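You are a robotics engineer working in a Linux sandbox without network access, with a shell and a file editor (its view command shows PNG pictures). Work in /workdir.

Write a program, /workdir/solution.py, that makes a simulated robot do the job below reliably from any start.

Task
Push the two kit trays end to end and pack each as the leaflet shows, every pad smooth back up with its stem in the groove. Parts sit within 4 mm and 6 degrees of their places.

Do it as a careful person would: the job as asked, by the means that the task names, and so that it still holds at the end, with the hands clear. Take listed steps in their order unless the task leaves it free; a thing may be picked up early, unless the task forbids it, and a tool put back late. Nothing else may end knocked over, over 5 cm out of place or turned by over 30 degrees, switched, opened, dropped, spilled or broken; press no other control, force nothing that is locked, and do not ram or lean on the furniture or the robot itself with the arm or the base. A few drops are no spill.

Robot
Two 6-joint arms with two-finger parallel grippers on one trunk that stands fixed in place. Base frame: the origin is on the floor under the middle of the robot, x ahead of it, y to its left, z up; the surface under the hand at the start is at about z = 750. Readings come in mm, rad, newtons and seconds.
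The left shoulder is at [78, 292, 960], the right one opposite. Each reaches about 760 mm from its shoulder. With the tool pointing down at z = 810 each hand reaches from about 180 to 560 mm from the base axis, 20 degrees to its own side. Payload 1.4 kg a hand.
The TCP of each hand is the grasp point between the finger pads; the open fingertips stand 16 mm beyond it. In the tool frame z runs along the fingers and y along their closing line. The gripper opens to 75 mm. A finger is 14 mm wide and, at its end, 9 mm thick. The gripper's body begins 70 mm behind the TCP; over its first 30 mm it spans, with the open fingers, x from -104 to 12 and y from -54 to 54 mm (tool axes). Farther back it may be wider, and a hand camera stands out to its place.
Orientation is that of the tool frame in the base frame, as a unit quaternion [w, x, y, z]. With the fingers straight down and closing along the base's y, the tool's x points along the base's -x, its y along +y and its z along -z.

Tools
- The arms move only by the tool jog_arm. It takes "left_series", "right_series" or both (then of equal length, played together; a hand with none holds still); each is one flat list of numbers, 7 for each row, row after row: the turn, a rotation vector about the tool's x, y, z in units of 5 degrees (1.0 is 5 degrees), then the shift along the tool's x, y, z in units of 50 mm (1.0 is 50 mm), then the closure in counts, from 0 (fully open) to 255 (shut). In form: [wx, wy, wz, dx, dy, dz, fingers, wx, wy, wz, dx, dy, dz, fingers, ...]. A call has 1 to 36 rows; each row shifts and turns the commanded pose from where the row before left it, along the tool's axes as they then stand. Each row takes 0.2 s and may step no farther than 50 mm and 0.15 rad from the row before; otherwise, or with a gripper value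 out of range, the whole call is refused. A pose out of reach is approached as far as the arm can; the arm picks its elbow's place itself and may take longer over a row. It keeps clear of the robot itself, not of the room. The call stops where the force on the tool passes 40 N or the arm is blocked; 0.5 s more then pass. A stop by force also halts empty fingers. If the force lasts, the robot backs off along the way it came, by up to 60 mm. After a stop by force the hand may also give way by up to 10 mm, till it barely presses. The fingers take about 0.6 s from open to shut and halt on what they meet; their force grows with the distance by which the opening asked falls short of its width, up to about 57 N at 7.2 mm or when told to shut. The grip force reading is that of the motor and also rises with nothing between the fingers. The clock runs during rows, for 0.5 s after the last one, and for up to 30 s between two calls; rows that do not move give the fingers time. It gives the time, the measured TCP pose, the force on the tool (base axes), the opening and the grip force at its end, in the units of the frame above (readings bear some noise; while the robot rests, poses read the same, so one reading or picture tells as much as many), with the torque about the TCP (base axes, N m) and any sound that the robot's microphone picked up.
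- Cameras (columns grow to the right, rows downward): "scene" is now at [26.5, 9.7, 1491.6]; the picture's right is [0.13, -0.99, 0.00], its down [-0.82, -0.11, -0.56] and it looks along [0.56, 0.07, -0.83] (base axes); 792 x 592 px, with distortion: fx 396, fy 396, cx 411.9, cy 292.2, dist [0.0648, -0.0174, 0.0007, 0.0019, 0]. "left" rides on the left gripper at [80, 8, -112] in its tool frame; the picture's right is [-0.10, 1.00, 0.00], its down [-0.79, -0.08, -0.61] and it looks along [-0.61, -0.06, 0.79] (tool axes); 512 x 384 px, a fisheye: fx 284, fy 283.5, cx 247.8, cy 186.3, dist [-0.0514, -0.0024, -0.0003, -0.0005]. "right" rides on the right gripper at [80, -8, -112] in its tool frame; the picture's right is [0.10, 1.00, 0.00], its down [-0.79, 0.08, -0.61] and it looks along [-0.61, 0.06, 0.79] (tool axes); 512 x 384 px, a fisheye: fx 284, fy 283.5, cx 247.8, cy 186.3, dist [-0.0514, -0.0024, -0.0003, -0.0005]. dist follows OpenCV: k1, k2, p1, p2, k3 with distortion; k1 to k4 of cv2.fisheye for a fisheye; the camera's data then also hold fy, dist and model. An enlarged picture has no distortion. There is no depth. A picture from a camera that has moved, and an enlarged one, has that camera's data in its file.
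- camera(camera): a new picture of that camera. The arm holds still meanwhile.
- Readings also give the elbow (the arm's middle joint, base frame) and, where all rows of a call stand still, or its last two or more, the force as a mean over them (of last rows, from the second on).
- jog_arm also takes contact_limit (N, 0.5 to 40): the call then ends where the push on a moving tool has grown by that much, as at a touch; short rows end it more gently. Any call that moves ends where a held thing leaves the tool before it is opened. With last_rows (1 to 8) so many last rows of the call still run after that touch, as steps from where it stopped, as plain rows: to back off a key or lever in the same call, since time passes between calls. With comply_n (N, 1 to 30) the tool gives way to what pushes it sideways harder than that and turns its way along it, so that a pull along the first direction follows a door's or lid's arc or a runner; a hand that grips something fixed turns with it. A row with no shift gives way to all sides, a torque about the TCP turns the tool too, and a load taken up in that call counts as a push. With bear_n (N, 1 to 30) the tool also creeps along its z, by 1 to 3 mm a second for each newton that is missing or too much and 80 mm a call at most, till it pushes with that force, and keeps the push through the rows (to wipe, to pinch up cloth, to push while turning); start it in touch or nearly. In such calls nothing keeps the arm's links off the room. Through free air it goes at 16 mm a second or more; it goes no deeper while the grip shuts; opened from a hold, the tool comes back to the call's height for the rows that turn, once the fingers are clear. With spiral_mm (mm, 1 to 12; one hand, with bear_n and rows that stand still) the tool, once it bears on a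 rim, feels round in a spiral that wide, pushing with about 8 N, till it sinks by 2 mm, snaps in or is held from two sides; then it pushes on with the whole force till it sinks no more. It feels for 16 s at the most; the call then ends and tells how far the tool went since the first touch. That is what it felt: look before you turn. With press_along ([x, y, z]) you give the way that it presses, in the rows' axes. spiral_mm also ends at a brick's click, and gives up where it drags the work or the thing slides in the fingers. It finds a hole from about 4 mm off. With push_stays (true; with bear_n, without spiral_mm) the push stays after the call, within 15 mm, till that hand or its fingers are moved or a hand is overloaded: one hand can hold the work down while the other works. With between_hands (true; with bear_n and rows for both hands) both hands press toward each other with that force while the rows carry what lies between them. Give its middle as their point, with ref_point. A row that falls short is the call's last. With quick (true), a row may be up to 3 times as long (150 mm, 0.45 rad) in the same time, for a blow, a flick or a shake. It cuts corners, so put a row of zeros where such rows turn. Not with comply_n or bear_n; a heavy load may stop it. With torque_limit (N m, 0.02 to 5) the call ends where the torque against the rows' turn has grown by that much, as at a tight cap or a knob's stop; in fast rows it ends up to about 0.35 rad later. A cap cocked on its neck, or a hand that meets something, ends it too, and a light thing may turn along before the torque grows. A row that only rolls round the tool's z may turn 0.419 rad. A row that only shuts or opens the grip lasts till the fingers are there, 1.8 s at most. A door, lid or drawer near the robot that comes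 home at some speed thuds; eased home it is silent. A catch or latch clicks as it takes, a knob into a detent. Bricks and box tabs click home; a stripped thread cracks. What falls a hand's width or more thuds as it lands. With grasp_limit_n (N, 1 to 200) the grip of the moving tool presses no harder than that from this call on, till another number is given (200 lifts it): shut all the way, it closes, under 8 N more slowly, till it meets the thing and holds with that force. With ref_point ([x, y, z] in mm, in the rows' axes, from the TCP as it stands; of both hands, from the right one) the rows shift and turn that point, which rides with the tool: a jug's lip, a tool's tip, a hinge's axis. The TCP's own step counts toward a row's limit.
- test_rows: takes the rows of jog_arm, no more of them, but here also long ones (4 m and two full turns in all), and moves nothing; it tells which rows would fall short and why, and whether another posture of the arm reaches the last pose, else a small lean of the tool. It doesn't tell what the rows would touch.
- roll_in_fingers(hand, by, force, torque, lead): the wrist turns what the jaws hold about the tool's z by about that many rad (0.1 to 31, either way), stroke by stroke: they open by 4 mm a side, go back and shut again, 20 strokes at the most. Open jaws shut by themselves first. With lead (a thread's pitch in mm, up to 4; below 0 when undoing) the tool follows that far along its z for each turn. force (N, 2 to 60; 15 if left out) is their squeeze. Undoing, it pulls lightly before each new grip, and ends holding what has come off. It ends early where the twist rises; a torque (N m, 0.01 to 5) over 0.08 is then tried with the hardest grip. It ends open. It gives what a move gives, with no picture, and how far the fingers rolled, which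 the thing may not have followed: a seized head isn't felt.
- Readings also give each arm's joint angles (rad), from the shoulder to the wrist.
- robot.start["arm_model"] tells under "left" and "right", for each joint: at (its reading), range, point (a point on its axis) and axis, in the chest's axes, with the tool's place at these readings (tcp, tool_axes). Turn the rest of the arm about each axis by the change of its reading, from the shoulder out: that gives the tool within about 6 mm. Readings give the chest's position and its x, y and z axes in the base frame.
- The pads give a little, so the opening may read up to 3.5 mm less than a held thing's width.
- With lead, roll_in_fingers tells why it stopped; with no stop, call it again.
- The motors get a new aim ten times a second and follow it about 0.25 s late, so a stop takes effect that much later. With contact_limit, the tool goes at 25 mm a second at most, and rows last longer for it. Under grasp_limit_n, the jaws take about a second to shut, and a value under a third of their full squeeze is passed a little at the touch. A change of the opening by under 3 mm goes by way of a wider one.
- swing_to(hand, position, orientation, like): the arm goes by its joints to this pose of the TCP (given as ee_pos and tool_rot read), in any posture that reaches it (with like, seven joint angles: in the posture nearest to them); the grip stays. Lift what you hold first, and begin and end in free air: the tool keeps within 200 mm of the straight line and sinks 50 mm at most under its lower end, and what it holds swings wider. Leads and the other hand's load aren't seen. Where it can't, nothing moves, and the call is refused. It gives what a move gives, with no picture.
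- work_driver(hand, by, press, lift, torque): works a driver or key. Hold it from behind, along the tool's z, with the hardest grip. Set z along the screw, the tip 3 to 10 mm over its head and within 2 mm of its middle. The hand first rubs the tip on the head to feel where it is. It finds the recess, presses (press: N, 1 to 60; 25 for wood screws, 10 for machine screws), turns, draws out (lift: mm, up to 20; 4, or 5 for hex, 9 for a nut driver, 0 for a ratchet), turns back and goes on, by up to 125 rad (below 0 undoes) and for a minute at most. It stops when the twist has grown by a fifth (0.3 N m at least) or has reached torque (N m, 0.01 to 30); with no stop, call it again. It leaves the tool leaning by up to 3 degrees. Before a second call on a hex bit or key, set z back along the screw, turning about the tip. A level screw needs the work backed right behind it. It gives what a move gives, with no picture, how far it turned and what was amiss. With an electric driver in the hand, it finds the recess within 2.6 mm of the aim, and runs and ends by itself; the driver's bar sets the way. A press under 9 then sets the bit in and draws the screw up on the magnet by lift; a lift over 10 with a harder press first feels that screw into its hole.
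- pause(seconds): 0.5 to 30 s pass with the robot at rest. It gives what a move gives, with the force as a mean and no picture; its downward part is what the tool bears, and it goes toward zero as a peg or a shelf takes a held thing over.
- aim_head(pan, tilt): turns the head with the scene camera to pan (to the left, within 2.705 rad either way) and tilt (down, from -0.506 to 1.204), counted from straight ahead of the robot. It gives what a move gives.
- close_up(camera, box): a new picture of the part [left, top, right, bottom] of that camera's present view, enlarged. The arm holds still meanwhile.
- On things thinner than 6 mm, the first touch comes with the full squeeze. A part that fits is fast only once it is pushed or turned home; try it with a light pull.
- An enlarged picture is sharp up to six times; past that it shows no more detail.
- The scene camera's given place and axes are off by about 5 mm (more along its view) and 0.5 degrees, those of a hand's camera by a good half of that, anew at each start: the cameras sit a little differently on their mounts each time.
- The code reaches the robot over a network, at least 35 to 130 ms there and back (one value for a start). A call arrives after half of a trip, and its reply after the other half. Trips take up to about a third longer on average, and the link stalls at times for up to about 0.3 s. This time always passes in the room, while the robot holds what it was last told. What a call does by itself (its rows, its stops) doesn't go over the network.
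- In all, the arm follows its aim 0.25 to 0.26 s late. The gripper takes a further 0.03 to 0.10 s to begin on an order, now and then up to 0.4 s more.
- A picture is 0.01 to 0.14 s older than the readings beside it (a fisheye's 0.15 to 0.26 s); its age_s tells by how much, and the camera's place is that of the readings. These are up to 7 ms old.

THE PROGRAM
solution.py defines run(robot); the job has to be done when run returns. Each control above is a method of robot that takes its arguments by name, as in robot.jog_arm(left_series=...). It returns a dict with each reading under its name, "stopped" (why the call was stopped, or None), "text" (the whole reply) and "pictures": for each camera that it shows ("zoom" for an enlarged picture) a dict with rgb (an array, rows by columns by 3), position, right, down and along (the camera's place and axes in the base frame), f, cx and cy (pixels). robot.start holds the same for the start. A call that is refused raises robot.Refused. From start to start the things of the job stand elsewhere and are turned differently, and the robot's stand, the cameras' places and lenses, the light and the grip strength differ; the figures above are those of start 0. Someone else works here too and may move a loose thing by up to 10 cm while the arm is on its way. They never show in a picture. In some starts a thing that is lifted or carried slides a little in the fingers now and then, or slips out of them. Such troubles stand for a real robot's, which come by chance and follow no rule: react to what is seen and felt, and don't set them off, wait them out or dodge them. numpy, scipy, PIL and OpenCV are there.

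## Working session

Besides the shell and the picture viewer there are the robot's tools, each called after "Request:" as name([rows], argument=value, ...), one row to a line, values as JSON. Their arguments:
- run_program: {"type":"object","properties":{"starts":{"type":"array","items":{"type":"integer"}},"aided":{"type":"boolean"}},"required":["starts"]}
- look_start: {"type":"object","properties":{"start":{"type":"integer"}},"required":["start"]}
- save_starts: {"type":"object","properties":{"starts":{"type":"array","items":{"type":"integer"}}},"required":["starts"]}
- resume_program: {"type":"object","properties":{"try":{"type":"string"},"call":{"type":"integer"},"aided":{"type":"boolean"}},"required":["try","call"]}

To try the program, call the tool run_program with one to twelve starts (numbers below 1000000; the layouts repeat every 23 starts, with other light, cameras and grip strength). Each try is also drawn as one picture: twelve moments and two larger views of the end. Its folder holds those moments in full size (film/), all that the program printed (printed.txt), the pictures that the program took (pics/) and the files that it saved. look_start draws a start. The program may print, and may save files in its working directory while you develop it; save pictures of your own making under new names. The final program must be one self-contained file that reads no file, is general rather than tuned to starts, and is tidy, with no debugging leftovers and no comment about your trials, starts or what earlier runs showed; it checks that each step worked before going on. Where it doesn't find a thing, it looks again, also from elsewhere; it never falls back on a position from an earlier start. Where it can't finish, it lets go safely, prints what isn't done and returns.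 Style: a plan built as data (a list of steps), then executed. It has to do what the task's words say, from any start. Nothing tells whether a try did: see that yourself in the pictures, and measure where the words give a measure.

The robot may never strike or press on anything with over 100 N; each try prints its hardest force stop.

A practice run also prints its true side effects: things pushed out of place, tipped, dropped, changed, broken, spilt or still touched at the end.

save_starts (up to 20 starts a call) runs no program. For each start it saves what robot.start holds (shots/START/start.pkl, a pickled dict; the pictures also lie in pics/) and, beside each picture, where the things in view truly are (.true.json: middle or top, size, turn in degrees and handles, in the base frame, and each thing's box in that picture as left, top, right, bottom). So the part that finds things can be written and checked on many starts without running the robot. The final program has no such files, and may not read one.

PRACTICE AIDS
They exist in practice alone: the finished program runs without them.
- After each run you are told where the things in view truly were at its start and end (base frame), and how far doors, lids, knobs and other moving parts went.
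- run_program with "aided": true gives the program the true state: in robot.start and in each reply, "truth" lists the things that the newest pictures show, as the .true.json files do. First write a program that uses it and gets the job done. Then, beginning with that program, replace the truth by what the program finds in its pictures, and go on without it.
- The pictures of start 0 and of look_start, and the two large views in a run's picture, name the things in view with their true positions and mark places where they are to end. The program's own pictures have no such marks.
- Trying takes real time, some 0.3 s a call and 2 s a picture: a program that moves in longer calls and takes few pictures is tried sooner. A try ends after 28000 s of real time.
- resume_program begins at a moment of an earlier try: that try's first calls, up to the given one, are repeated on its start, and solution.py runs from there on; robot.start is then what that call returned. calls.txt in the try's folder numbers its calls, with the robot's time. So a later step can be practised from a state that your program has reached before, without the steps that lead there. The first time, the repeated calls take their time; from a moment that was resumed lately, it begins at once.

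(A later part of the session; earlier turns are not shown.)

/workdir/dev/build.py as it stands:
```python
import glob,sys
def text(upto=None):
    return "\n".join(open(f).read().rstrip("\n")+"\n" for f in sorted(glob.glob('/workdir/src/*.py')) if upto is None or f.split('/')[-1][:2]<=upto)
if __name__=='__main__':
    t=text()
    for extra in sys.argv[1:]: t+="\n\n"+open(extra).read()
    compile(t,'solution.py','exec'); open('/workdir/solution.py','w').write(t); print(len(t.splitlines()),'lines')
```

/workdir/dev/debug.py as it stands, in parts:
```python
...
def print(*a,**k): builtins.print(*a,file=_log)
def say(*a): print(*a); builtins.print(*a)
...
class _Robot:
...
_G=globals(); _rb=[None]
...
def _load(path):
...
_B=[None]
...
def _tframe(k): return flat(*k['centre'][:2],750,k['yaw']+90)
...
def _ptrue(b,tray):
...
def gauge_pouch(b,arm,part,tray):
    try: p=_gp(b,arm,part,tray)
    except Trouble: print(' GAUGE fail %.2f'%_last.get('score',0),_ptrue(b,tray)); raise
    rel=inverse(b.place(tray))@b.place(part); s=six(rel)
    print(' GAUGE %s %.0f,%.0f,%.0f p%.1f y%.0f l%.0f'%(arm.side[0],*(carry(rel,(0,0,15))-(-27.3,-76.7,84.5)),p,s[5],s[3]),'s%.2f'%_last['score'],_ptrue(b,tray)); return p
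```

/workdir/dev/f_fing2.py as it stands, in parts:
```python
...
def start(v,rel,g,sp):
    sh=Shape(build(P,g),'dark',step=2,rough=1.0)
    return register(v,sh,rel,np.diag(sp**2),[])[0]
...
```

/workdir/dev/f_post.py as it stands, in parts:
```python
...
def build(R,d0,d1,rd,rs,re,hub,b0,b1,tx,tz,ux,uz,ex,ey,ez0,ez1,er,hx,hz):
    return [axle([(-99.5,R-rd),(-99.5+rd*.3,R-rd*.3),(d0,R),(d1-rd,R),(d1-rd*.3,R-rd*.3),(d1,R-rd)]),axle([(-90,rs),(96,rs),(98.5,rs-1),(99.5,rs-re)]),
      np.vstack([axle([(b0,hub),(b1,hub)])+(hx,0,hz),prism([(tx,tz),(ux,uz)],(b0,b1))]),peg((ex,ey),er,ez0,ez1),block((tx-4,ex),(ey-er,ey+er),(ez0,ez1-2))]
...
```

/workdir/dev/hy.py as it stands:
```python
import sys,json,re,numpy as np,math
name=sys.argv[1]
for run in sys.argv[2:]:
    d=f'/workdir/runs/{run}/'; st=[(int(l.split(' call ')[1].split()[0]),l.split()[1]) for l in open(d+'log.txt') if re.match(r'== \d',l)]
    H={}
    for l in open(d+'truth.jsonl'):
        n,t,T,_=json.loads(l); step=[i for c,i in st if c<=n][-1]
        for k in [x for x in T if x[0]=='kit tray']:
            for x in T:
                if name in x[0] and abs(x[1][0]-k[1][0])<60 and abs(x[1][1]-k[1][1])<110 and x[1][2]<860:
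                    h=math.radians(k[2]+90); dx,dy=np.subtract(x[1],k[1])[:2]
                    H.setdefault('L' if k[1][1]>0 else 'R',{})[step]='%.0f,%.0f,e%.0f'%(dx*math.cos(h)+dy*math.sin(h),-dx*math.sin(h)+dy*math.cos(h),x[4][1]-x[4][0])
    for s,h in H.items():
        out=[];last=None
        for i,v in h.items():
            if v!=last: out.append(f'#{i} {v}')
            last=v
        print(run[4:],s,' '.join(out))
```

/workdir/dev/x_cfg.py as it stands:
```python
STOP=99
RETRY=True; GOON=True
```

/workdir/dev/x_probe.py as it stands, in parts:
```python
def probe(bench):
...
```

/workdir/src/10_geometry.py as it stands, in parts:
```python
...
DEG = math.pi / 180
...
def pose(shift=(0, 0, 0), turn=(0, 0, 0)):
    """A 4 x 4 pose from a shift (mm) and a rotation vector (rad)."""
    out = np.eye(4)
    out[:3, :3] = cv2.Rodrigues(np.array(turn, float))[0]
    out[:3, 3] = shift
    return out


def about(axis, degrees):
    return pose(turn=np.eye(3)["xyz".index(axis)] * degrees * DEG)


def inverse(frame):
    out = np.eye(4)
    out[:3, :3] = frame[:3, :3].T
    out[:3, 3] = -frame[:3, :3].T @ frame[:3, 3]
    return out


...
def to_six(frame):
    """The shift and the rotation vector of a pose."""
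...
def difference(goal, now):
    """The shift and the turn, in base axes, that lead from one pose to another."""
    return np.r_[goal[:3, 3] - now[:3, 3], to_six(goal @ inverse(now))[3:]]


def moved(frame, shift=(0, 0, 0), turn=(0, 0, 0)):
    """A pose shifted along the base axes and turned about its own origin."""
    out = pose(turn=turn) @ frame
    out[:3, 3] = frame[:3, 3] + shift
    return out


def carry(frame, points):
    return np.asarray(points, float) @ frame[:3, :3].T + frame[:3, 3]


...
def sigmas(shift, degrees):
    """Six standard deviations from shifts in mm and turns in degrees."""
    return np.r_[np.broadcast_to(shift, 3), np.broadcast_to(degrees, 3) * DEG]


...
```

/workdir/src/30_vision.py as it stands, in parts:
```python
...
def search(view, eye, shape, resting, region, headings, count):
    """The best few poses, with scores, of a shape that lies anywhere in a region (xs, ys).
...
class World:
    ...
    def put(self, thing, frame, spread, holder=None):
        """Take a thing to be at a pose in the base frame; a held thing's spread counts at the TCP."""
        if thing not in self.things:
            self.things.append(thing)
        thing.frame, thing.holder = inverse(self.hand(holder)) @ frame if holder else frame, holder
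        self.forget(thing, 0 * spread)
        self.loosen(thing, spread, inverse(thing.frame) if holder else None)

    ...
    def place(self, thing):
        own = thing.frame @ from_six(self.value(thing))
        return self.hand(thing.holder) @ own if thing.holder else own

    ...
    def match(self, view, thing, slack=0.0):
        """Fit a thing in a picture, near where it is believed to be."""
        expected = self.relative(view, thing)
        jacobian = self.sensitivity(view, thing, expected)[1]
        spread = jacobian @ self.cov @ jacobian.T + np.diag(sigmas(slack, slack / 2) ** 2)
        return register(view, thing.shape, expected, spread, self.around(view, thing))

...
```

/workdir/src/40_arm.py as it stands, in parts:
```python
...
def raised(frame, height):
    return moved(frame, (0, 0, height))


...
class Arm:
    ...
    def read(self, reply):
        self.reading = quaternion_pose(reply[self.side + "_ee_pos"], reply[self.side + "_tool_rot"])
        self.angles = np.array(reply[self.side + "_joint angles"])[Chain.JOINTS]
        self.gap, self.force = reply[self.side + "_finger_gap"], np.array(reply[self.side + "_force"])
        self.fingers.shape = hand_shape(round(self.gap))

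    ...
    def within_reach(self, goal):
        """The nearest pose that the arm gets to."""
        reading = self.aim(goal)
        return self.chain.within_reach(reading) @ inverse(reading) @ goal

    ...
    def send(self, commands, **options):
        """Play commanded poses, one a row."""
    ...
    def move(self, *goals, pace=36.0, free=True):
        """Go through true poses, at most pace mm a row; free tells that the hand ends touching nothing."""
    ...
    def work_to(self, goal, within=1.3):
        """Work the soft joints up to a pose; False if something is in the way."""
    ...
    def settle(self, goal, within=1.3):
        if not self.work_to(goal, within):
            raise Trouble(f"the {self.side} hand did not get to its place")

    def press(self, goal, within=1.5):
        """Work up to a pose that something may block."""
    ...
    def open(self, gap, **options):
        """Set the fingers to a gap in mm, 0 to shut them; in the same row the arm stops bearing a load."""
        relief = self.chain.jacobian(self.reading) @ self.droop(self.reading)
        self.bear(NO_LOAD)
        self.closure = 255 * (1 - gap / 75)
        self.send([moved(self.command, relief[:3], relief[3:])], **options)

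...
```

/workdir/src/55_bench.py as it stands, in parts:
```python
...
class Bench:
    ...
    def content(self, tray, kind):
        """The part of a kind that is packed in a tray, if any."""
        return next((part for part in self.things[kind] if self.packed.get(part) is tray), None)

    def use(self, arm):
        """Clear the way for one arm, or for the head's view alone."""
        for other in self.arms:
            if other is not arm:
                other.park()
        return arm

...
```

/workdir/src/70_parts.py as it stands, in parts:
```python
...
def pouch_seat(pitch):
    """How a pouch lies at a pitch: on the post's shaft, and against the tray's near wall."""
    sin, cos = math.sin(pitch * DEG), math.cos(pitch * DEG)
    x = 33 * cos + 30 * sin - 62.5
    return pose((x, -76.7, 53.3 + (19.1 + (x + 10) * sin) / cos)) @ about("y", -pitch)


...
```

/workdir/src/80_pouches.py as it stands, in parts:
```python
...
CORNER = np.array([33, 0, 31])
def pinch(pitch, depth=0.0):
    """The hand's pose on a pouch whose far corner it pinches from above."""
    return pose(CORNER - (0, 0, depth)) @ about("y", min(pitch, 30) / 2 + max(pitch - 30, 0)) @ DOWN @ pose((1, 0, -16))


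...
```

```bash
cd /workdir; cat > dev/rel.py <<'EOF'
import sys,glob,re,numpy as np
kind=sys.argv[2]; G={'post':(-2,2.3,55),'link':(44.7,-40.5,82),'pad':(3.7,-27.8,99),'pouch':(-27.3,-76.7,84.5),'cable':(16,88,77)}[kind]
V=lambda s:np.array([float(x) for x in s.replace(',',' ').split()])
f3=lambda v:','.join('%.0f'%x for x in v).replace('-0','0'); f1=lambda v:','.join('%.1f'%x for x in v)
for f in sorted(glob.glob(f'/workdir/runs/{sys.argv[1]}*/log.txt'),key=lambda f:int(re.findall(r'start(\d+)',f)[0])):
    cur=None; arm='?'
    for l in open(f):
        B=[V(x) for x in re.findall(r'\[([^\]]*)\]',l)] if '[' in l and re.match(r'\s+(release|before|after|open|packed|PACKED)',l) else None
        if re.match(r'== \d',l): st=l.split()[1]
        if l.startswith(' pick '): arm=l.split()[3][0]
        if 'release at' in l: rel=B[0]
        if f'before {kind}' in l and np.linalg.norm((B[0]-G)[:2])<15: cur=f"{re.findall(r'start(\d+)',f)[0]:>2} #{st}{arm} true {f3(B[0]-G)} e{np.ptp(B[2]):.0f} y{(float(re.search(r'yaw (\S+)',l).group(1))+45)%90-45:.0f} err {f1(B[1])} rot {f1(rel[3:])}"
        elif cur and f'after {kind}' in l: cur+=f" > {f3(B[0]-G)} e{np.ptp(B[2]):.0f}"
        elif cur and l.startswith('  open'): cur+=f" hand {f3(B[0][:3])}"
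        elif cur and 'PACKED' in l: off=B[0]
        elif cur and f'packed {kind}' in l: print(cur+f" > {f3(B[0]-G)} e{np.ptp(B[2]):.0f} y{(float(re.search(r'yaw (\S+)',l).group(1))+45)%90-45:.0f} seen {f3(off)}"); cur=None
EOF
python dev/rel.py 063 post; python dev/rel.py 063 link
```

```text
 1 #3l true -2,0,4 e96 y12 err -2.1,0.3,-0.9 rot 0.1,0.0,-0.5 > -2,0,0 e95 hand 0,-1,0 > -2,0,0 e95 y0 seen -3,0,0,0,-1,0
 1 #4r true 1,2,1 e96 y3 err 2.0,-0.8,-1.1 rot -0.0,-0.1,-0.0 > 1,2,0 e95 hand -2,-1,-1 > 1,1,0 e95 y0 seen 0,0,0,0,0,0
 2 #3l true -3,1,5 e96 y-6 err -0.4,-0.4,-1.7 rot -0.1,1.9,-0.2 > -3,1,0 e95 hand 1,-1,0 > -3,1,0 e95 y-1 seen -3,0,0,0,-1,0
 2 #4r true 0,1,1 e96 y9 err -0.0,-0.0,-0.5 rot 0.2,-0.4,0.2 > 0,1,0 e95 hand -1,2,0 > 0,1,0 e95 y0 seen 2,1,-1,-1,-1,-2
 7 #3l true -1,0,5 e96 y6 err -0.1,0.7,-1.0 rot 0.0,0.5,-0.2 > -3,0,1 e97 hand 0,-1,0 > -3,0,1 e97 y1 seen -3,0,0,0,-6,0
 7 #4r true 0,1,3 e95 y5 err 0.4,-0.8,-0.3 rot 0.1,0.2,0.0 > 1,1,0 e95 hand -1,1,-1 > 0,0,0 e95 y1 seen 0,0,0,0,-2,0
 9 #3l true 1,-1,4 e94 y-10 err 0.6,0.4,-1.0 rot 0.0,-0.6,0.1 > 2,-1,0 e95 hand 1,0,1 > 2,-1,0 e95 y0 seen 1,-1,0,0,0,0
 9 #4r true 1,2,2 e95 y7 err -1.0,-1.0,0.1 rot 0.0,-0.3,0.0 > 2,2,0 e95 hand 0,-1,-1 > 0,-1,0 e95 y1 seen -2,-2,0,0,-1,1
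11 #3l true 0,0,5 e97 y0 err -1.9,0.2,-2.0 rot -0.0,3.1,-0.0 > -2,0,1 e104 hand 2,-1,1 > -2,0,1 e104 y0 seen -2,0,1,0,-1,-1
11 #4r true 2,1,3 e93 y-11 err -1.9,-1.5,-0.7 rot 0.0,-1.0,-0.3 > 2,1,0 e95 hand -1,1,-2 > 2,1,0 e95 y-1 seen 2,1,0,0,0,-2
12 #3l true -2,0,7 e96 y5 err -0.8,0.4,-1.2 rot 0.2,-0.1,-0.3 > -2,0,0 e95 hand -1,0,-1 > -2,0,0 e95 y-1 seen -2,0,0,0,-1,0
12 #4r true 1,1,2 e95 y12 err -0.8,-0.5,-0.8 rot 0.0,-0.1,-0.1 > 1,1,0 e95 hand -1,0,-2 > 0,0,0 e95 y1 seen -1,-1,0,0,-1,1
13 #3l true -1,0,5 e97 y20 err -2.1,0.2,-1.6 rot -0.1,2.0,-0.5 > -1,0,0 e95 hand 0,0,-2 > -1,0,0 e95 y-1 seen -3,0,0,0,0,0
13 #4r true 2,1,2 e95 y9 err 0.7,-0.8,-1.1 rot -0.3,0.1,0.1 > 2,1,0 e95 hand 0,1,0 > 2,1,0 e95 y0 seen 1,0,0,0,0,0
16 #3l true -1,-1,2 e95 y-2 err -1.1,2.2,-0.5 rot 1.3,0.8,0.7 > -1,0,0 e95 hand 1,0,0 > -1,0,0 e95 y0 seen -2,1,0,0,0,1
16 #4r true 1,2,2 e96 y6 err 3.2,-1.9,-1.0 rot -0.2,0.5,-0.2 > 2,0,0 e95 hand -1,0,-2 > 1,0,0 e95 y1 seen 0,-1,0,0,0,0
19 #3l true 1,-1,2 e97 y15 err 5.0,2.4,-1.7 rot 1.3,1.9,-0.1 > 2,0,0 e94 hand 1,-2,1 > 2,0,0 e94 y0 seen 0,2,0,1,-3,0
19 #4r true 3,1,5 e97 y9 err -4.1,-0.2,-2.2 rot -0.2,-0.7,-0.1 > 2,1,-1 e95 hand 1,1,-4 > 2,1,0 e95 y-1 seen 2,1,0,0,0,0
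20 #3l true 2,-2,4 e97 y0 err 2.3,1.9,-0.5 rot -0.1,0.5,-0.2 > 3,-2,0 e95 hand 1,0,1 > 3,-2,0 e95 y0 seen -1,-1,0,0,1,0
20 #4r true 1,2,3 e93 y15 err 2.0,-1.2,-0.9 rot -0.1,-0.4,0.0 > 1,2,0 e95 hand 0,0,-1 > 1,2,0 e95 y0 seen 0,1,0,0,0,0
21 #3l true 0,-1,7 e95 y8 err 1.4,0.8,-1.5 rot -0.0,-0.4,-0.0 > -1,0,0 e95 hand -1,-2,0 > -1,0,0 e95 y0 seen -3,1,1,1,0,0
21 #4r true 0,1,4 e95 y-4 err 3.2,-0.6,-2.0 rot -0.2,-0.1,-0.2 > 1,2,0 e95 hand -1,0,-2 > 0,-1,0 e95 y1 seen -1,-2,0,0,-1,1
22 #3l true 0,-2,3 e94 y8 err -0.8,2.0,-1.2 rot 0.2,1.1,-0.0 > 0,-1,0 e95 hand 0,0,-1 > 0,-1,0 e95 y-1 seen 0,-1,0,0,0,0
22 #4r true 0,2,1 e94 y3 err 3.3,-1.6,-1.8 rot 0.2,-0.2,-0.2 > 0,2,0 e95 hand 0,0,-1 > -1,1,0 e95 y0 seen -1,0,0,0,0,0
 1 #5r true 3,2,12 e18 y0 err -0.9,-1.5,-0.7 rot 0.3,-0.2,-0.3 > 0,2,0 e16 hand 0,4,0 > 0,2,0 e16 y0 seen 2,0,2,-1,0,0
 1 #6r true 1,2,13 e17 y-1 err -0.6,-1.9,0.9 rot 0.4,-0.2,-0.5 > 1,2,0 e17 hand 1,0,0 > 1,2,0 e17 y0 seen 1,3,2,1,2,0
 2 #5r true 0,-1,14 e18 y-1 err 0.4,2.0,-1.0 rot 0.2,-0.2,0.0 > 0,-1,0 e16 hand 0,1,0 > 0,-1,0 e16 y-1 seen 1,-1,1,0,-1,0
 2 #6r true 1,-1,9 e35 y0 err 0.7,1.9,-0.1 rot 0.3,-0.0,-0.1 > 2,-2,-1 e17 hand -3,-1,0 > 2,-2,0 e16 y0 seen 1,-2,0,0,0,0
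 7 #5r true 1,1,14 e16 y0 err -0.6,-0.2,-0.2 rot 0.1,-0.2,-0.2 > 0,0,0 e17 hand 3,2,0 > 0,0,0 e16 y0 seen 1,0,2,-1,-1,0
 7 #6r true -1,-2,12 e26 y-1 err 0.8,1.1,0.2 rot -3.2,0.2,-0.2 > 1,-2,-1 e16 hand -1,2,0 > 1,-2,0 e16 y0 seen 2,-1,2,1,1,0
 9 #5r true -1,0,13 e17 y0 err 0.2,-0.6,0.1 rot -1.3,0.5,-0.5 > -1,0,0 e17 hand -1,2,0 > -1,0,0 e17 y0 seen -1,0,0,0,-1,0
 9 #6r true -1,0,12 e18 y0 err 1.0,0.0,0.2 rot 0.3,0.1,-0.1 > 0,0,0 e17 hand 1,2,0 > 0,0,0 e16 y0 seen 0,1,0,0,0,0
11 #5r true 1,4,13 e46 y-1 err -0.4,-4.9,-0.6 rot 0.6,-0.5,-0.1 > 0,3,6 e31 hand -2,0,-3 > 0,3,0 e16 y0 seen 0,2,0,0,0,0
11 #6r true -1,-1,9 e37 y0 err -0.2,0.1,-0.1 rot -0.5,-0.5,0.1 > 0,-3,-1 e16 hand 3,1,0 > -1,-2,0 e16 y0 seen -1,-2,0,0,0,0
12 #5r true -1,2,13 e18 y0 err 1.3,-2.2,-1.3 rot 0.3,-0.3,-0.0 > -1,2,0 e16 hand 1,1,0 > -1,2,0 e16 y0 seen 0,2,1,0,-1,0
12 #6r true -1,0,12 e18 y0 err -0.0,0.1,0.2 rot 0.5,-0.2,0.1 > 1,0,-1 e17 hand 2,0,0 > 1,0,0 e16 y0 seen 1,1,1,0,1,0
13 #5l true 0,1,14 e19 y0 err 0.7,-0.2,-0.4 rot -1.0,-0.0,-0.5 > 1,1,-1 e17 hand 1,-1,0 > 1,1,0 e16 y1 seen 2,1,1,0,-1,1
13 #6r true 2,3,12 e18 y0 err -0.6,-1.7,0.7 rot 0.7,-0.5,-0.0 > 0,2,0 e17 hand 4,1,0 > 0,2,0 e17 y0 seen 2,4,3,0,-2,1
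16 #5r true -1,3,13 e18 y0 err 0.3,-1.2,0.3 rot 0.2,0.3,-0.1 > 0,3,-1 e17 hand 1,0,-6 > 0,3,0 e16 y0 seen 0,2,1,0,1,0
16 #6r true 0,2,12 e18 y0 err -0.5,-0.1,-0.3 rot 0.5,-0.4,-0.1 > 0,2,0 e17 hand 1,0,-2 > 0,2,0 e16 y0 seen -1,2,0,-1,0,0
19 #5l true 0,2,13 e18 y0 err -0.2,-0.9,0.1 rot -0.1,-0.0,0.0 > -1,2,-1 e17 hand 0,0,-1 > -1,2,0 e17 y0 seen 0,1,1,0,0,0
19 #6r true 2,3,10 e42 y-1 err -0.9,-1.2,3.6 rot -0.6,0.4,-0.2 > 0,3,-1 e16 hand 2,-2,-1 > 0,3,0 e16 y-1 seen 2,4,3,-1,-1,0
20 #5r true 0,-1,11 e17 y0 err -0.2,0.9,0.1 rot 0.5,-0.1,0.1 > 0,-1,-1 e17 hand 1,1,-1 > 0,-1,0 e16 y0 seen 0,-1,0,0,0,0
20 #6r true -1,0,12 e18 y0 err 1.2,1.0,0.4 rot 0.6,-0.3,-0.1 > -1,0,0 e17 hand -2,-1,0 > -1,0,0 e17 y0 seen -1,1,0,0,0,0
21 #5r true -1,3,11 e18 y-1 err -0.1,-2.2,-2.2 rot 0.3,0.1,0.2 > -1,3,0 e16 hand 0,0,0 > -1,3,0 e16 y0 seen 0,2,0,0,-1,0
21 #6r true 1,3,13 e18 y0 err -0.6,-2.9,0.4 rot 0.1,-0.0,-0.5 > 0,3,0 e16 hand -1,0,0 > 0,3,0 e16 y-1 seen 1,3,2,-1,-1,0
22 #6r true -2,2,12 e18 y0 err 2.8,-0.4,-0.1 rot 0.3,-1.3,0.0 > -2,2,0 e16 hand -3,-1,0 > -2,2,0 e16 y-1 seen -1,2,0,0,0,0
```

```bash
cd /workdir; python dev/hy.py 'kit post' 063_start{1,2,7,9,11,12,13,16,19,20,21} | cut -c1-260; cat dev/pt.sh; for r in 9 20; do echo; grep "GAUGE\|^== 1[1-7]" runs/063_start$r/log.txt | sed -E 's/ GAUGE (.) \S+ (p\S+) .*true (\S+) (p\S+).*/\2\/\4/; s/^== ([0-9]+).*/#\1/' | tr '\n' ' '; done
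```

```text
start1 L #3 -4,2,e95 #10 -5,2,e95 #11 -4,2,e95
start1 R #4 -1,3,e95 #6 -2,3,e95 #10 -2,2,e95 #14 -2,3,e95
start2 L #3 -5,3,e95 #5 -4,3,e95 #13 -5,3,e95 #16 -4,3,e95
start2 R #4 -2,3,e95 #6 -2,4,e95 #14 -2,3,e95
start7 L #3 -5,2,e97 #5 -3,2,e95 #13 -3,4,e95
start7 R #4 -2,2,e95 #13 -2,4,e95
start9 L #3 0,1,e95 #5 -1,1,e95 #9 -1,-1,e95 #16 -2,-2,e95
start9 R #4 -2,1,e95 #10 -1,0,e95 #12 -2,0,e95 #17 -1,-1,e95
start11 L #3 -4,2,e104 #5 -1,2,e95 #13 -1,3,e95 #15 -1,2,e95
start11 R #4 -0,3,e95 #15 -1,3,e94 #16 -1,3,e95 #17 0,2,e95
start12 L #3 -4,2,e95
start12 R #4 -2,2,e95 #12 -2,1,e95
start13 L #3 -3,2,e95 #5 -4,3,e95 #6 -4,2,e95 #11 -4,3,e95 #13 -3,3,e95
start13 R #4 -0,3,e95 #6 -1,3,e95
start16 L #3 -3,2,e95 #5 -2,2,e95 #7 -2,1,e95
start16 R #4 -1,2,e95 #8 -2,2,e95 #12 -1,1,e95
start19 L #3 0,2,e94 #4 0,2,e92 #5 0,2,e94 #7 0,2,e95 #9 0,1,e95 #11 -0,-2,e95
start19 R #4 0,3,e95 #6 -1,3,e95 #8 -1,4,e95 #14 -1,5,e95
start20 L #3 1,0,e95 #4 1,1,e95 #5 0,1,e95 #13 0,0,e95 #16 -4,0,e104
start20 R #4 -1,4,e95 #10 -1,3,e95
start21 L #3 -3,2,e95 #7 -3,1,e95 #10 -4,1,e95 #13 -3,1,e95
start21 R #4 -2,1,e95 #6 -3,2,e95 #10 -3,1,e95
#!/bin/bash
awk -v a="== $2 " -v b="== $3 " 'index($0,a)==1{p=1} index($0,b)==1{p=0} p' /workdir/runs/$1/log.txt | grep -E "GAUGE|before pouch|  press|  open 0|STOPPED" | sed -E 's/, / /g; s/  +/ /g; s/ force.*//; s/ yaw.* z / z/; s/ before pouch true/B/; s/belief err/err/; s/ GAUGE . /\nG /; s/ open 0: gap/g/; s/ press . x/P/' | tr '\n' ' ' | sed 's/ G /\nG /g' | cut -c1-200 | head -${4:-8}; echo

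#11 p25.5/p25 p23.0/p24 p15.4/p15 #12 p29.7/p30 p24.5/p25 p20.2/p21 p28.3/p29 p27.2/p27 p19.6/p20 p24.2/p24 p12.4/p14 #13 #14 #15 #16 p40.8/p43 p29.6/p29 p22.9/p24 p27.9/p31 p21.8/p21 p14.4/p14 #17 p39.7/p39 p26.8/p27 p13.5/p15 
#11 p14.4/p15 #12 p17.9/p19 p17.3/p17 p10.4/p13 #13 #14 #15 #16 p24.0/p24 p25.4/p26 p28.6/p30 p24.6/p26 p21.5/p21 p20.4/p21 p24.9/p26 p29.9/p31 p23.4/p24 p27.0/p27 p27.7/p27 p6.4/p8 #17 p13.1/p14 
```

```bash
cd /workdir; for r in 1 2 7 9 11 12 13 16 19 20 21; do echo -n "$r: "; grep "GAUGE\|^== 1[1267]" runs/063_start$r/log.txt | sed -E 's/ GAUGE (.) \S+ (p\S+) .*true (\S+) p(\S+).*/\4/; s/^== ([0-9]+).*/#\1/' | cut -c1-12 | tr '\n' ' '; echo; done; python dev/ph2.py 063_start{2,9,11,13,19} | cut -c1-250; dev/pt.sh 063_start20 16 17 8
```

```text
1: #11 19 17 14 #12 21 18 12 #16 14 #17 14 
2: #11 17 20 21 19 17 #12 11 19 16 #16 21 15 #17 24 19 14 
7: #11 13 #12 13 #16 26 24 17 #17 17 
9: #11 25 24 15 #12 30 25 21 29 27 20 24 14 #16 43 29 24 31 21 14 #17 39 27 15 
11: #11 23 23 17 #12 14 #16 36 26 26 30 36 26 14 #17 43 29 24 20 15 
12: #11 15 #12 23 21 24 14 #16 15 #17 15 
13: #11 13 19 12 21 18 13 #12 17 #16 34 21 24 13 #17 18 16 
16: #11 14 #12 23 9 18 12 #16 15 #17 16 
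19: #11 20 25 21 17 #12 18 14 #16 17 #17 24 16 
20: #11 15 #12 19 17 13 #16 24 26 30 26 21 21 26 31 24 27 27 8 #17 14 
21: #11 17 #12 21 13 #16 18 19 19 15 #17 17 19 12 
-- 063_start2 [569, 621, 647, 649]
R 17->24 641 643 r2:406,-59,873g22
-- 063_start9 [587, 649, 678, 680]
L 15->36 627 636 l3:408,245,880g17 l2:411,244,868g17 l2:408,244,866g17 l2:408,244,865g17
R 19->23 670 671 
R 25->38 672 674 r2:401,22,874g22
-- 063_start11 [440, 491, 545, 639]
L 17->20 454 460 r3:411,37,891g17 r2:410,38,880g17 r2:411,36,879g17 r2:410,38,880g17
L 33->36 562 564 l4:461,158,858g0
R 16->21 580 584 r4:288,-251,882g0 r4:289,-251,853g0 r4:306,-252,850g0
R 21->25 584 586 r3:314,-254,849g0
R 25->33 586 588 r3:316,-254,850g0
R 34->38 592 594 r3:320,-254,849g0
R 38->41 594 596 r4:320,-254,849g0
-- 063_start13 [554, 615, 644, 646]
L 15->31 592 602 l2:459,197,889g18 l3:459,196,877g17 l3:460,198,876g17 l3:459,196,876g17
-- 063_start19 [573, 664, 692, 694]
R 15->23 686 688 r2:453,-7,870g23

G 1,-0,-1 p24.0 y-1 l-1 s0.58 true 1,1,-0 p24 y0 l0 g 4.9 P3 [0.1 0.5 2.4 -0.0 0.0 0.1] F [-4.7 3.8 2. ] B [-27. -75. 86.] err [-0.9 -1.3 -1. ] z[ 64. 107.] 
G 1,0,-1 p25.4 y-1 l-2 s0.59 true 1,2,-0 p26 y0 l0 g 5.0 P3 [-0.3 -0.2 1.9 -0.1 0.3 0.2] F [1.7 0.5 4.2] B [-27. -77. 85.] err [-1.5 -0. -0.3] z[ 63. 107.] 
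G 1,-1,-1 p28.6 y1 l-1 s0.57 true 1,-0,-2 p30 y3 l-2 g 4.7 P3 [-0.7 -0.9 2.5 -0.4 0.1 0.0] F [-4.7 2.4 2.8] B [-26. -76. 85.] err [-2.8 -1.8 0.1] z[ 63. 107.] 
G 1,-1,-1 p24.6 y-1 l-0 s0.58 true 2,1,-0 p26 y0 l0 g 4.8 P3 [-0.2 0.4 1.5 -0.0 0.1 0.0] F [1.9 0.1 4.3] B [-27.3 -75.5 85. ] err [-1. -0.8 -0.9] z[ 63. 107.] 
G 1,-0,-1 p21.5 y-1 l-1 s0.59 true 1,1,-0 p21 y-1 l0 g 5.1 P3 [0.5 -0.2 2.3 -0.3 0.0 0.1] F [0.7 1.7 6.1] B [-26. -76. 85.] err [-1.5 -1.1 -0.1] z[ 64. 107.] 
G 1,-0,-1 p20.4 y-1 l-1 s0.61 true 1,1,-0 p21 y0 l0 g 4.8 P2 [0.4 1.0 1.0 -0.1 -0.0 -0.0] F [ 1.7 -0.8 2.4] B [-25.3 -74.6 86. ] err [-2.3 -1.2 -2.4] z[ 64. 108.] 
G 1,0,-1 p24.9 y-1 l-0 s0.61 true -0,2,-0 p26 y-1 l2 g 4.8 P3 [1.9 -0.1 3.2 -0.4 -0.5 0.3] F [ 1.2 -1.2 5.5] B [-25.4 -77.6 86. ] err [-0.5 0.4 -0.5] z[ 64. 108.] 
```

```bash
cd /workdir; cat dev/x_tamp.py | cut -c1-220; echo ------; cat dev/x_pouch2.py | cut -c1-220; ls -la dev/x_tamp.py dev/x_pouch*.py; for r in runs/05[0-8]*; do echo $r $(grep -c . $r/log.txt); done
```

```text
def _pt(b,tray,name='pouch'):
    r=_rb[0]; r.camera(camera='scene'); T=r.truth; tp=b.place(tray)
    k=min([t for t in T if t['name']=='kit tray'],key=lambda t:np.linalg.norm(np.subtract(t['centre'],tp[:3,3])))
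    ps=[(carry(inverse(_tframe(k)),t['centre']),t) for t in T if name in t['name']]
    ps=[p for p in ps if abs(p[0][1])<118]
    if not ps: return None,'hidden'
    c,t=ps[0]; e=t['foot_top_z'][1]-t['foot_top_z'][0]; p=math.degrees(math.asin(min(e/72.5,1))-math.atan2(30,66))
    return c,'%.0f,%.0f,%.0f p%.0f y%.0f l%d'%(*(c-(-27.3,-76.7,84.5)),p,wrapped(t['yaw']-k['yaw']-90),t['tilt']-90)
def _run2(robot):
    r=_rb[0]=_Robot(robot); b=_B[0]=_load('/workdir/runs/'+RESUME)
    for tray in b.trays[::-1]:
        arm=b.use(b.right); arm.closure=255
        at=lambda x,y,z: b.place(tray)@holds((x,y,z),(25,))[0]
        for trial in range(3):
            c,s=_pt(b,tray); out=[s]; y=-79.5 if c is None else min(c[1],-79.5)
            arm.move(at(-38,y,150)); b.sight.look(arm,tray); b.sight.look(None,tray)
            arm.settle(at(-38,y,125),2); arm.settle(at(-38,y,109))
            for p,pace in (((-12,y,106),4),((-1,y,101.5),3),((-7,y,101.5),2),((-7,y,112),1.0)):
                arm.move(at(*p),pace=pace); d=difference(arm.hand,at(*p))[:3]
                out.append(_pt(b,tray)[1]+' (%.0f %.0f %.0f)'%tuple(d))
            arm.move(at(-7,y,150)); out.append(_pt(b,tray)[1]); say(' | '.join(out))
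    b.use(None)
------

def _v1(arm,over,p):
    arm.work_to(over(2,0.5,p-3),0.8); arm.move(over(2,0.5,p+4),pace=4,free=False); arm.press(over(-2,-0.4,p+7))
def _v2(arm,over,p):
    arm.work_to(over(1,2,p),0.8); arm.work_to(over(-1.5,1.5,p),2); arm.press(over(-1.5,-1,p+3))
def _v3(arm,over,p):
    arm.work_to(over(2,2,p+3),0.8); arm.press(over(-2,-0.5,p+3))
def _v4(arm,over,p):
    _v1(arm,over,p); arm.open(0,grasp_limit_n=2)
def _run2(robot):
    global set_down,PINCH_FORCE
    r=_rb[0]=_Robot(robot); b=_B[0]=_load('/workdir/runs/'+RESUME)
    def post(): return [t['foot_top_z'][1]-t['foot_top_z'][0] for t in r.truth if t['name']=='kit post' and abs(t['centre'][1]-b.place(tray)[1,3])<30]
    for index,trials in TRIALS:
        arm,tray=b.use(b.arms[index]),b.trays[index]; part=b.content(tray,'pouch')
        try:
            p=gauge_pouch(b,arm,part,tray); say('start %.0f'%p,_ptrue(b,tray))
            for v,aim,force in trials:
                def set_down(*a): _G['_v%d'%v](*a); pre.append(_ptrue(b,tray)[5:].split(' y')[0]+' tip%.1f'%carry(inverse(b.place(tray))@arm.hand,(0,0,16))[2])
                pre=[]; PINCH_FORCE=force; reset_pouch(b,arm,part,tray,p,aim); p=gauge_pouch(b,arm,part,tray)
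                say(v,aim,force,*pre,'>',_ptrue(b,tray)[5:].split(' y')[0],'g%.0f'%p,*post())
        except Trouble as e: say(e)
    b.use(None)
-rw-r--r-- 1 agent agent 3837 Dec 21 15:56 dev/x_pouch.py
-rw-r--r-- 1 agent agent 1337 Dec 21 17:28 dev/x_pouch2.py
-rw-r--r-- 1 agent agent 1440 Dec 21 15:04 dev/x_tamp.py
runs/050_start6 3
runs/051_start6 47
runs/052_start6 60
runs/053_start6 45
runs/054_start6 27
runs/055_start6 34
runs/056_start6 120
runs/057_start6 54
runs/058_start6 107
```

```bash
cd /workdir; python dev/rel.py 063 pouch | sed 's/ seen.*//'; python dev/rel.py 063 cable
```

```text
 1 #9r true 1,0,4 e43 y0 err -3.6,1.0,1.7 rot 0.0,2.8,0.1 > 1,0,2 e48 hand 0,0,-1 > 1,0,2 e48 y1
 1 #10r true 1,-1,6 e42 y0 err -4.9,-0.3,1.4 rot -0.0,2.8,0.1 > 1,-2,0 e50 hand 0,-1,0 > 1,-2,0 e52 y-3
 2 #9r true 1,0,2 e43 y0 err -2.3,1.2,3.8 rot 0.2,2.8,-0.0 > 1,0,2 e48 hand 0,0,-1 > 1,0,2 e48 y0
 2 #10r true 0,-1,4 e40 y0 err -1.4,1.3,1.3 rot -0.0,2.8,-0.1 > 1,-2,2 e42 hand 0,1,0 > 1,-2,2 e42 y0
 7 #9r true 0,0,4 e43 y0 err -1.5,0.6,1.3 rot -0.0,2.8,0.1 > 0,0,2 e44 hand 0,0,0 > 0,0,2 e44 y0
 7 #10r true 1,-1,4 e43 y0 err -1.6,1.2,0.9 rot 0.0,2.7,-0.2 > 1,-1,2 e44 hand -1,0,0 > 1,-1,2 e44 y0
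 9 #9r true 1,0,6 e42 y0 err -4.9,-0.3,0.5 rot -0.0,3.0,0.3 > 1,-2,0 e55 hand -1,0,0 > 1,-2,0 e55 y-4
 9 #10r true 0,0,4 e42 y0 err -1.4,0.2,1.3 rot 0.1,2.6,-0.1 > 1,-2,0 e59 hand -1,-1,0 > 1,-2,0 e59 y-5
11 #9r true 3,2,4 e50 y0 err -3.6,-1.1,3.2 rot 0.2,2.4,-0.0 > 2,2,0 e53 hand 0,0,0 > 2,2,0 e53 y0
11 #10r true 0,-1,8 e41 y0 err -1.4,1.0,-2.7 rot 0.0,2.5,0.1 > 1,-2,0 e45 hand -1,0,-1 > 1,-2,0 e45 y-1
12 #9r true 0,1,6 e41 y0 err -2.1,-0.1,0.3 rot -0.0,3.0,0.0 > 0,1,2 e46 hand 0,0,0 > 0,1,2 e46 y0
12 #10r true 1,-1,6 e41 y1 err -2.2,1.1,0.2 rot 0.1,2.5,0.2 > 2,0,0 e53 hand 0,0,0 > 2,0,0 e53 y0
13 #9r true 0,2,8 e43 y0 err -3.5,1.1,-2.5 rot 0.2,2.6,-0.1 > 0,2,2 e44 hand 0,0,0 > 0,2,2 e44 y0
13 #10r true 1,1,6 e44 y0 err -2.9,-0.7,-0.4 rot 0.2,2.7,-0.1 > 2,1,0 e48 hand -1,-1,-3 > 2,1,0 e48 y0
16 #9r true 1,1,6 e41 y0 err -3.3,-0.2,0.3 rot 0.2,2.9,-0.1 > 1,1,2 e45 hand 0,-1,0 > 1,1,2 e45 y0
16 #10r true 0,-2,4 e42 y1 err -2.4,2.1,2.5 rot -0.2,3.0,0.2 > 1,-2,0 e53 hand 0,0,0 > 1,-2,0 e53 y0
19 #9r true 3,-1,4 e42 y0 err -5.9,0.1,0.4 rot -0.1,2.9,0.1 > 2,-4,0 e51 hand 0,-1,0 > 2,-4,0 e51 y-2
19 #10r true 0,0,6 e42 y0 err -0.7,0.1,-0.1 rot -0.1,2.7,0.2 > 1,0,0 e49 hand 0,0,0 > 1,0,0 e49 y0
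20 #9r true 0,1,6 e43 y-1 err -1.8,-0.2,1.1 rot 0.2,2.7,-0.0 > 0,1,0 e46 hand 0,-1,0 > 0,1,0 e46 y-1
20 #10r true -3,-2,8 e31 y-1 err 1.9,1.8,-4.0 rot 0.1,2.7,-0.0 > 0,-2,0 e50 hand -2,0,0 > 0,-2,0 e50 y0
21 #9r true 1,-1,4 e42 y0 err -3.7,0.8,2.0 rot 0.2,3.3,-0.0 > 1,-1,2 e46 hand 0,1,1 > 1,-1,2 e46 y0
21 #10r true -1,0,6 e43 y0 err 0.1,0.2,-0.5 rot 0.0,2.4,0.1 > 2,-1,0 e52 hand 0,-1,0 > 2,-1,0 e52 y-1
 1 #13l true -1,3,28 e28 y1 err -2.0,-1.3,0.9 rot -0.3,1.6,0.3 > 1,2,0 e32 hand 0,0,0 > 1,2,0 e32 y0 seen 3,1,3,0,0,0
 1 #14r true -1,2,27 e33 y0 err 0.6,-0.2,3.7 rot 0.3,-0.3,0.1 > 1,2,0 e33 hand -1,1,0 > 1,2,0 e33 y0 seen 3,1,0,-1,0,0
 2 #13l true -2,3,28 e33 y0 err -0.2,-1.4,2.7 rot -0.1,-0.1,-0.1 > 1,0,0 e33 hand 0,0,0 > 1,0,0 e33 y0 seen 2,0,1,0,0,1
 2 #14r true -1,2,27 e34 y0 err 0.3,-0.6,2.5 rot -0.0,-0.2,-0.0 > 2,-2,0 e34 hand 1,1,0 > 2,-2,0 e34 y4 seen 2,-5,2,0,1,4
 7 #13l true -1,2,28 e30 y0 err -0.6,-0.9,2.8 rot 0.3,1.8,-0.0 > 0,-3,0 e34 hand 1,2,1 > 0,-3,0 e34 y4 seen 3,-4,-1,-1,0,4
 7 #14r true 0,2,26 e32 y0 err -1.0,-1.1,3.6 rot 0.3,-1.6,-0.2 > 2,0,0 e33 hand 0,1,0 > 2,0,0 e33 y1 seen 4,-1,0,0,0,2
 9 #13l true 6,-1,25 e33 y1 err -4.2,1.3,6.4 rot -0.8,-1.3,0.5 > 1,0,0 e34 hand 0,0,1 > 1,0,0 e34 y3 seen -2,2,7,0,1,3
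 9 #14r true 0,2,29 e33 y-1 err -0.9,-0.2,1.9 rot -0.1,-0.3,0.1 > 2,2,0 e33 hand 0,1,0 > 2,2,0 e34 y0 seen 3,1,0,-1,0,0
11 #13l true -2,1,31 e28 y0 err 0.9,-0.5,1.3 rot -0.3,1.3,0.0 > 0,0,0 e34 hand 1,-1,0 > 0,0,0 e33 y2 seen 4,-1,2,0,1,2
11 #14r true -2,1,29 e34 y0 err 0.5,-0.6,1.9 rot -0.2,-0.2,-0.3 > 0,0,1 e34 hand 0,0,-2 > 0,0,1 e34 y0 seen 3,0,0,-1,0,0
12 #13l true -1,0,32 e30 y-1 err -1.2,0.4,0.2 rot 0.2,0.6,-0.0 > 1,0,0 e33 hand 0,1,-2 > 1,0,0 e33 y1 seen 4,0,0,0,0,2
12 #14r true -2,1,30 e33 y0 err 0.1,-0.6,1.9 rot -0.1,0.1,-0.5 > 0,0,0 e33 hand 0,0,0 > 0,0,0 e33 y1 seen 3,0,0,0,0,1
13 #13l true 2,4,33 e17 y0 err -1.3,-1.4,1.4 rot 0.0,-2.0,-0.1 > -1,-5,5 e45 hand 0,-2,-1 > -1,-5,5 e45 y7 seen 0,0,0,0,0,0
13 #14r true -2,1,29 e31 y-1 err -0.3,-0.3,0.6 rot -0.1,0.3,-0.3 > 0,-1,1 e34 hand 0,-1,0 > 0,-1,1 e34 y1 seen 3,-1,2,0,1,2
16 #13l true 1,2,27 e30 y0 err -1.5,-0.5,1.7 rot -0.0,-0.2,0.1 > 1,1,0 e33 hand 0,1,-1 > 1,1,0 e33 y1 seen 3,0,1,0,0,1
16 #14r true -1,2,29 e33 y0 err 0.3,-0.0,2.0 rot -0.1,-0.1,-0.1 > 1,1,0 e33 hand 0,0,-2 > 1,1,0 e33 y0 seen 3,1,0,-1,0,1
19 #14r true 2,1,29 e34 y-1 err -2.4,-0.0,3.0 rot 0.1,-0.2,0.1 > 0,-2,0 e34 hand 0,-1,0 > 0,-2,1 e35 y6 seen 3,-3,0,-1,0,6
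20 #13l true 0,3,28 e32 y0 err -1.2,-1.1,3.3 rot 0.1,-0.3,-0.0 > -1,0,1 e35 hand 0,2,0 > -1,0,1 e34 y2 seen 2,-1,1,0,0,2
20 #14r true -2,3,30 e32 y1 err 1.0,-1.1,1.5 rot -0.1,-0.3,-0.0 > 0,1,0 e34 hand 0,0,-2 > 0,1,0 e33 y0 seen 3,0,0,-1,0,0
21 #13l true 1,2,31 e29 y0 err -0.9,-0.2,0.1 rot 0.2,-0.2,-0.1 > 0,2,0 e34 hand 0,0,-2 > 1,2,0 e33 y-1 seen 4,2,1,0,0,0
21 #14r true -1,2,28 e33 y0 err -0.5,-0.2,2.8 rot 0.2,-0.1,-0.2 > -1,2,0 e33 hand 0,0,0 > -1,2,0 e33 y0 seen 3,2,0,0,0,-1
```

```bash
cd /workdir; cat > dev/x_pouch3.py <<'EOF'
def _P(): 
    s=_ptrue(_B[0],_T[0]).split(); return s[1]+s[2] if len(s)>2 else '?'
_T=[None]
def _reset(bench, arm, part, tray, now, pitch, v):
    def over(x, z, turn):
        frame = pose(carry(pouch_seat(pitch), CORNER) + (x, 0, z)) @ about("y", -turn) @ pose(-CORNER)
        return bench.place(tray) @ frame @ inverse(bench.place(part)) @ arm.hand
    for depth in (v.get('d',3), 4.5):
        arm.settle(raised(bench.place(part) @ pinch(now, depth), 9))
        arm.work_to(bench.place(part) @ pinch(now, depth), 0.7)
        arm.open(0, grasp_limit_n=40)
        if 3 < arm.gap < 9: break
        arm.open(16)
    else:
        arm.move(raised(arm.hand, 22), pace=10); return ['miss']
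    out=[]
    bench.world.put(part, bench.place(part), sigmas(0.5, 0.5), arm)
    try:
        arm.move(moved(arm.hand, (1, 0, 3)), over(2, 3 + (now - pitch) / 5, (now + pitch) / 2), pace=4)
        arm.work_to(over(1, 2, pitch), 0.8)
        v['f'](arm,over,pitch)
    except Trouble as trouble: out.append(str(trouble)[:20])
    out.append(_P()); d=difference(arm.hand,over(0,0,pitch)); out.append('h%.1f,%.1f tip%.1f'%(d[0],d[2],carry(inverse(bench.place(tray))@arm.hand,(0,0,16))[2]))
    bench.world.put(part, bench.place(tray) @ pouch_seat(pitch), sigmas(2, 4)); h=arm.hand
    arm.open(arm.gap + v.get('o',4.5)); d=difference(arm.hand,h); out.append('o%.1f,%.1f,%.1f '%tuple(d[:3])+_P())
    arm.move(arm.within_reach(raised(arm.hand, 22)), pace=10); out.append(_P())
    return out
def _f0(arm,over,p): arm.work_to(over(-1.5, 1.5, p), 2); arm.press(over(-1.5, -1, p + 3))
def _f1(arm,over,p): arm.move(over(-4,1.5,p),pace=3,free=False); arm.move(over(-5,-1.5,p),pace=3,free=False)
def _f2(arm,over,p): arm.move(over(-4,2,p),pace=3,free=False); arm.move(over(-7,-3,p+2),pace=3,free=False)
def _f3(arm,over,p): arm.press(over(-4,1.5,p)); arm.press(over(-4,-1,p))
def _run2(robot):
    r=_rb[0]=_Robot(robot); b=_B[0]=_load('/workdir/runs/'+RESUME)
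    def post(): return ['%.0f,%.0f e%.0f'%(*carry(inverse(_tframe(k)),t['centre'])[:2],t['foot_top_z'][1]-t['foot_top_z'][0]) for t in r.truth for k in r.truth if k['name']=='kit tray' and t['name']=='kit post' and abs(t['centre'][1]-b.place(tray)[1,3])<40 and abs(k['centre'][1]-t['centre'][1])<40]
    for index,trials in TRIALS:
        arm,tray=b.use(b.arms[index]),b.trays[index]; part=b.content(tray,'pouch'); _T[0]=tray
        try:
            p=gauge_pouch(b,arm,part,tray); say('start %.0f'%p,_P(),*post())
            for name,aim,v in trials:
                o=_reset(b,arm,part,tray,p,aim,dict(v,f=_G['_f%d'%name])); p=gauge_pouch(b,arm,part,tray)
                say(name,aim,*v.values(),'|',*o,'g%.0f'%p,*post())
        except Trouble as e: say(e)
    b.use(None)
EOF
ls runs/063_start9/state_1[1-7]*; cat > dev/px.sh <<'EOF'
#!/bin/bash
# usage: px.sh probe.py RUN/state 'extra python'
cd /workdir; { echo "STOP=99"; echo "RESUME='$2'"; echo "$3"; } > dev/x_cfg.py; python dev/build.py dev/debug.py dev/$1 dev/x_cfg.py
EOF
chmod +x dev/px.sh
```

```text
runs/063_start9/state_11_363.pkl
runs/063_start9/state_12_420.pkl
runs/063_start9/state_13_587.pkl
runs/063_start9/state_14_649.pkl
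runs/063_start9/state_15_678.pkl
runs/063_start9/state_16_680.pkl
runs/063_start9/state_17_794.pkl
```

```bash
cd /workdir; dev/px.sh x_pouch3.py 063_start9/state_11_363.pkl "TRIALS=[(i,[(1,10,{}),(1,10,{}),(2,9,{}),(2,9,{}),(3,10,{}),(3,10,{}),(1,10,{'o':10}),(0,8.5,{})]) for i in (1,0)]"
```

```text
2025 lines
```

Request:
resume_program(try="063_start9", call=363, aided=true)

```text
start 9: the program ran to its end; ended at 879 s after 400 calls; force stops 0; side effects: none; picture: runs/064_start9/film.png
truly, at the start (base frame, mm): kit post middle [568.0, 199.0, 804.0], turned 0.0 degrees; kit link arm middle [319.0, -352.0, 764.0], turned -84.0 degrees; kit charging pad middle [379.0, 477.0, 788.0], turned -82.0 degrees; kit screw pouch middle [524.0, -338.0, 771.0], turned -86.0 degrees; kit cable bundle middle [417.0, -345.0, 764.0], turned -88.0 degrees; kit tray middle [371.0, -44.0, 801.0], turned -105.0 degrees; kit post middle [568.0, -46.0, 804.0], turned 0.0 degrees; kit link arm middle [367.0, -348.0, 764.0], turned -87.0 degrees; kit charging pad middle [524.0, 490.0, 788.0], turned -87.0 degrees; kit screw pouch middle [574.0, -335.0, 771.0], turned -86.0 degrees; kit cable bundle middle [473.0, -342.0, 764.0], turned -85.0 degrees; kit tray middle [388.0, 230.0, 801.0], turned -90.0 degrees; small parts board middle [439.0, -344.0, 759.0], turned -86.0 degrees; pad rest middle [452.0, 483.0, 767.0], turned -85.0 degrees; post rest middle [558.0, 75.0, 775.0], turned -90.0 degrees; leaflet middle [715.0, 80.0, 1017.0], turned -90.0 degrees
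truly, at the end (base frame, mm): kit post middle [389.0, 155.0, 805.0], turned 0.0 degrees; kit link arm middle [436.0, -125.0, 832.0], turned -90.0 degrees; kit charging pad middle [392.0, 127.0, 849.0], turned -90.0 degrees; kit screw pouch middle [362.0, 78.0, 834.0], turned 0.0 degrees; kit cable bundle middle [417.0, -345.0, 764.0], turned -88.0 degrees; kit tray middle [392.0, -85.0, 801.0], turned -90.0 degrees; kit post middle [391.0, -86.0, 805.0], turned 2.0 degrees; kit link arm middle [432.0, 114.0, 832.0], turned -90.0 degrees; kit charging pad middle [396.0, -112.0, 849.0], turned -90.0 degrees; kit screw pouch middle [367.0, -162.0, 834.0], turned 0.0 degrees; kit cable bundle middle [473.0, -342.0, 764.0], turned -85.0 degrees; kit tray middle [388.0, 155.0, 801.0], turned -90.0 degrees; pad rest middle [452.0, 483.0, 767.0], turned -85.0 degrees; small parts board middle [439.0, -344.0, 759.0], turned -86.0 degrees
start 22 1,-2,-0p23 0,1 e95
1 10 | 0,-1,2p11 h-2.1,0.8 tip104.6 o0.2,0.5,0.0 1,-1,-0p24 1,-1,-0p24 g24 0,0 e95
1 10 | 0,-0,2p12 h-1.2,0.8 tip103.8 o0.4,0.5,-0.2 0,-0,2p12 0,-0,2p12 g12 0,0 e95
2 9 | 1,-1,0p15 h-2.6,0.7 tip104.3 o-0.5,0.1,-0.0 1,-1,0p16 1,-1,0p17 g16 1,0 e95
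2 9 | 1,-0,0p17 h-2.6,-0.4 tip103.8 o0.5,-0.0,0.2 1,-0,-0p20 1,-0,-0p21 g21 0,0 e95
3 10 | 0,-1,2p10 h-2.4,0.6 tip104.0 o-2.1,0.9,-0.4 0,-1,0p12 0,-1,0p12 g13 0,0 e95
3 10 | 0,1,2p13 h-2.5,0.0 tip103.3 o-0.7,0.0,0.1 0,1,-0p26 0,1,-0p26 g26 0,0 e95
1 10 10 | 0,1,2p11 h-2.4,1.1 tip103.9 o0.7,0.9,0.1 1,1,-0p27 1,1,-0p27 g26 1,0 e95
0 8.5 | 1,-1,2p14 h-0.6,2.0 tip102.9 o-0.2,-0.1,-0.3 1,-0,-0p26 1,-0,-0p26 g26 1,0 e95
start 27 1,-1,-0p27 -2,0 e95
1 10 | -1,1,2p12 h-1.8,-0.1 tip103.0 o-2.0,-0.3,0.5 -0,1,0p13 -0,1,0p14 g11 -2,0 e95
1 10 | -0,1,0p18 h-1.8,-0.6 tip103.0 o-0.1,-0.0,-0.1 1,1,-0p19 1,1,-0p19 g19 -1,0 e95
2 9 | -0,0,0p12 h-2.8,0.6 tip104.3 o-2.5,-0.5,-1.1 -0,0,0p15 -0,0,0p17 g16 -1,0 e95
2 9 | -0,0,0p13 h-2.2,1.7 tip103.8 o-1.1,0.7,-0.8 -0,0,0p16 -0,0,0p16 g15 -2,0 e95
3 10 | 0,-0,0p12 h-1.9,0.0 tip103.9 o-3.8,-1.0,-0.7 1,-0,0p15 1,-0,0p16 g16 -2,0 e95
3 10 | 1,-0,0p12 h-2.3,-0.5 tip102.4 o-0.3,0.1,-0.1 2,-0,-0p27 2,-0,-0p30 g28 -1,-1 e95
1 10 10 | 1,-0,0p12 h-2.1,0.1 tip103.1 o-0.2,-0.1,-0.1 2,-0,-0p25 2,-0,-0p26 g27 -1,-1 e95
0 8.5 | 1,-0,2p12 h-2.1,1.0 tip103.4 o-0.9,-0.8,-0.3 2,-0,-0p26 2,-0,-0p26 g25 -1,-1 e95
```

```bash
cd /workdir; python - <<'EOF'
p='dev/x_pouch3.py'; s=open(p).read()
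s=s.replace("""    arm.open(arm.gap + v.get('o',4.5)); d""","""    arm.closure=255*(1-(arm.gap + v.get('o',4.5))/75); ax=bench.place(tray)[:3,:3]@np.array([v.get('x',0),0,v.get('z',0)])
    if v.get('pre'):
        c=arm.closure; arm.closure=255; 
        rows=[]; 
        for cmd,cl in ((moved(arm.command,ax/2),255),(moved(arm.command,ax),c),(moved(arm.command,ax),c)):
            step,arm.command=to_six(inverse(arm.command)@cmd),cmd; rows+=[*step[3:]/(5*DEG),*step[:3]/50,cl]
        arm.closure=c; arm.read(arm.robot.jog_arm(**{arm.side+'_series':[float(x) for x in rows]}))
    else: arm.send([moved(arm.command,ax)])
    d""")
s=s.replace("        v['f'](arm,over,pitch)","        v['f'](arm,over,pitch)\n        if v.get('g'): arm.open(0,grasp_limit_n=v['g'])")
s=s.replace("def _f3","def _f4(arm,over,p): arm.move(over(-3,1,p),pace=3,free=False); arm.move(over(-3,0,p),pace=3,free=False)\ndef _f3")
open(p,'w').write(s)
EOF
dev/px.sh x_pouch3.py 063_start9/state_11_363.pkl "TRIALS=[(i,[(1,9,{'x':-5}),(1,9,{'x':-5}),(1,9,{'x':-7,'pre':1}),(1,9,{'x':-7,'pre':1}),(1,9,{'x':-5,'g':2}),(1,9,{'x':-5,'g':2}),(4,9,{'g':1}),(4,9,{'g':1}),(4,9,{'x':-8}),(4,9,{'x':-8})]) for i in (1,0)]"
```

```text
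2035 lines
```

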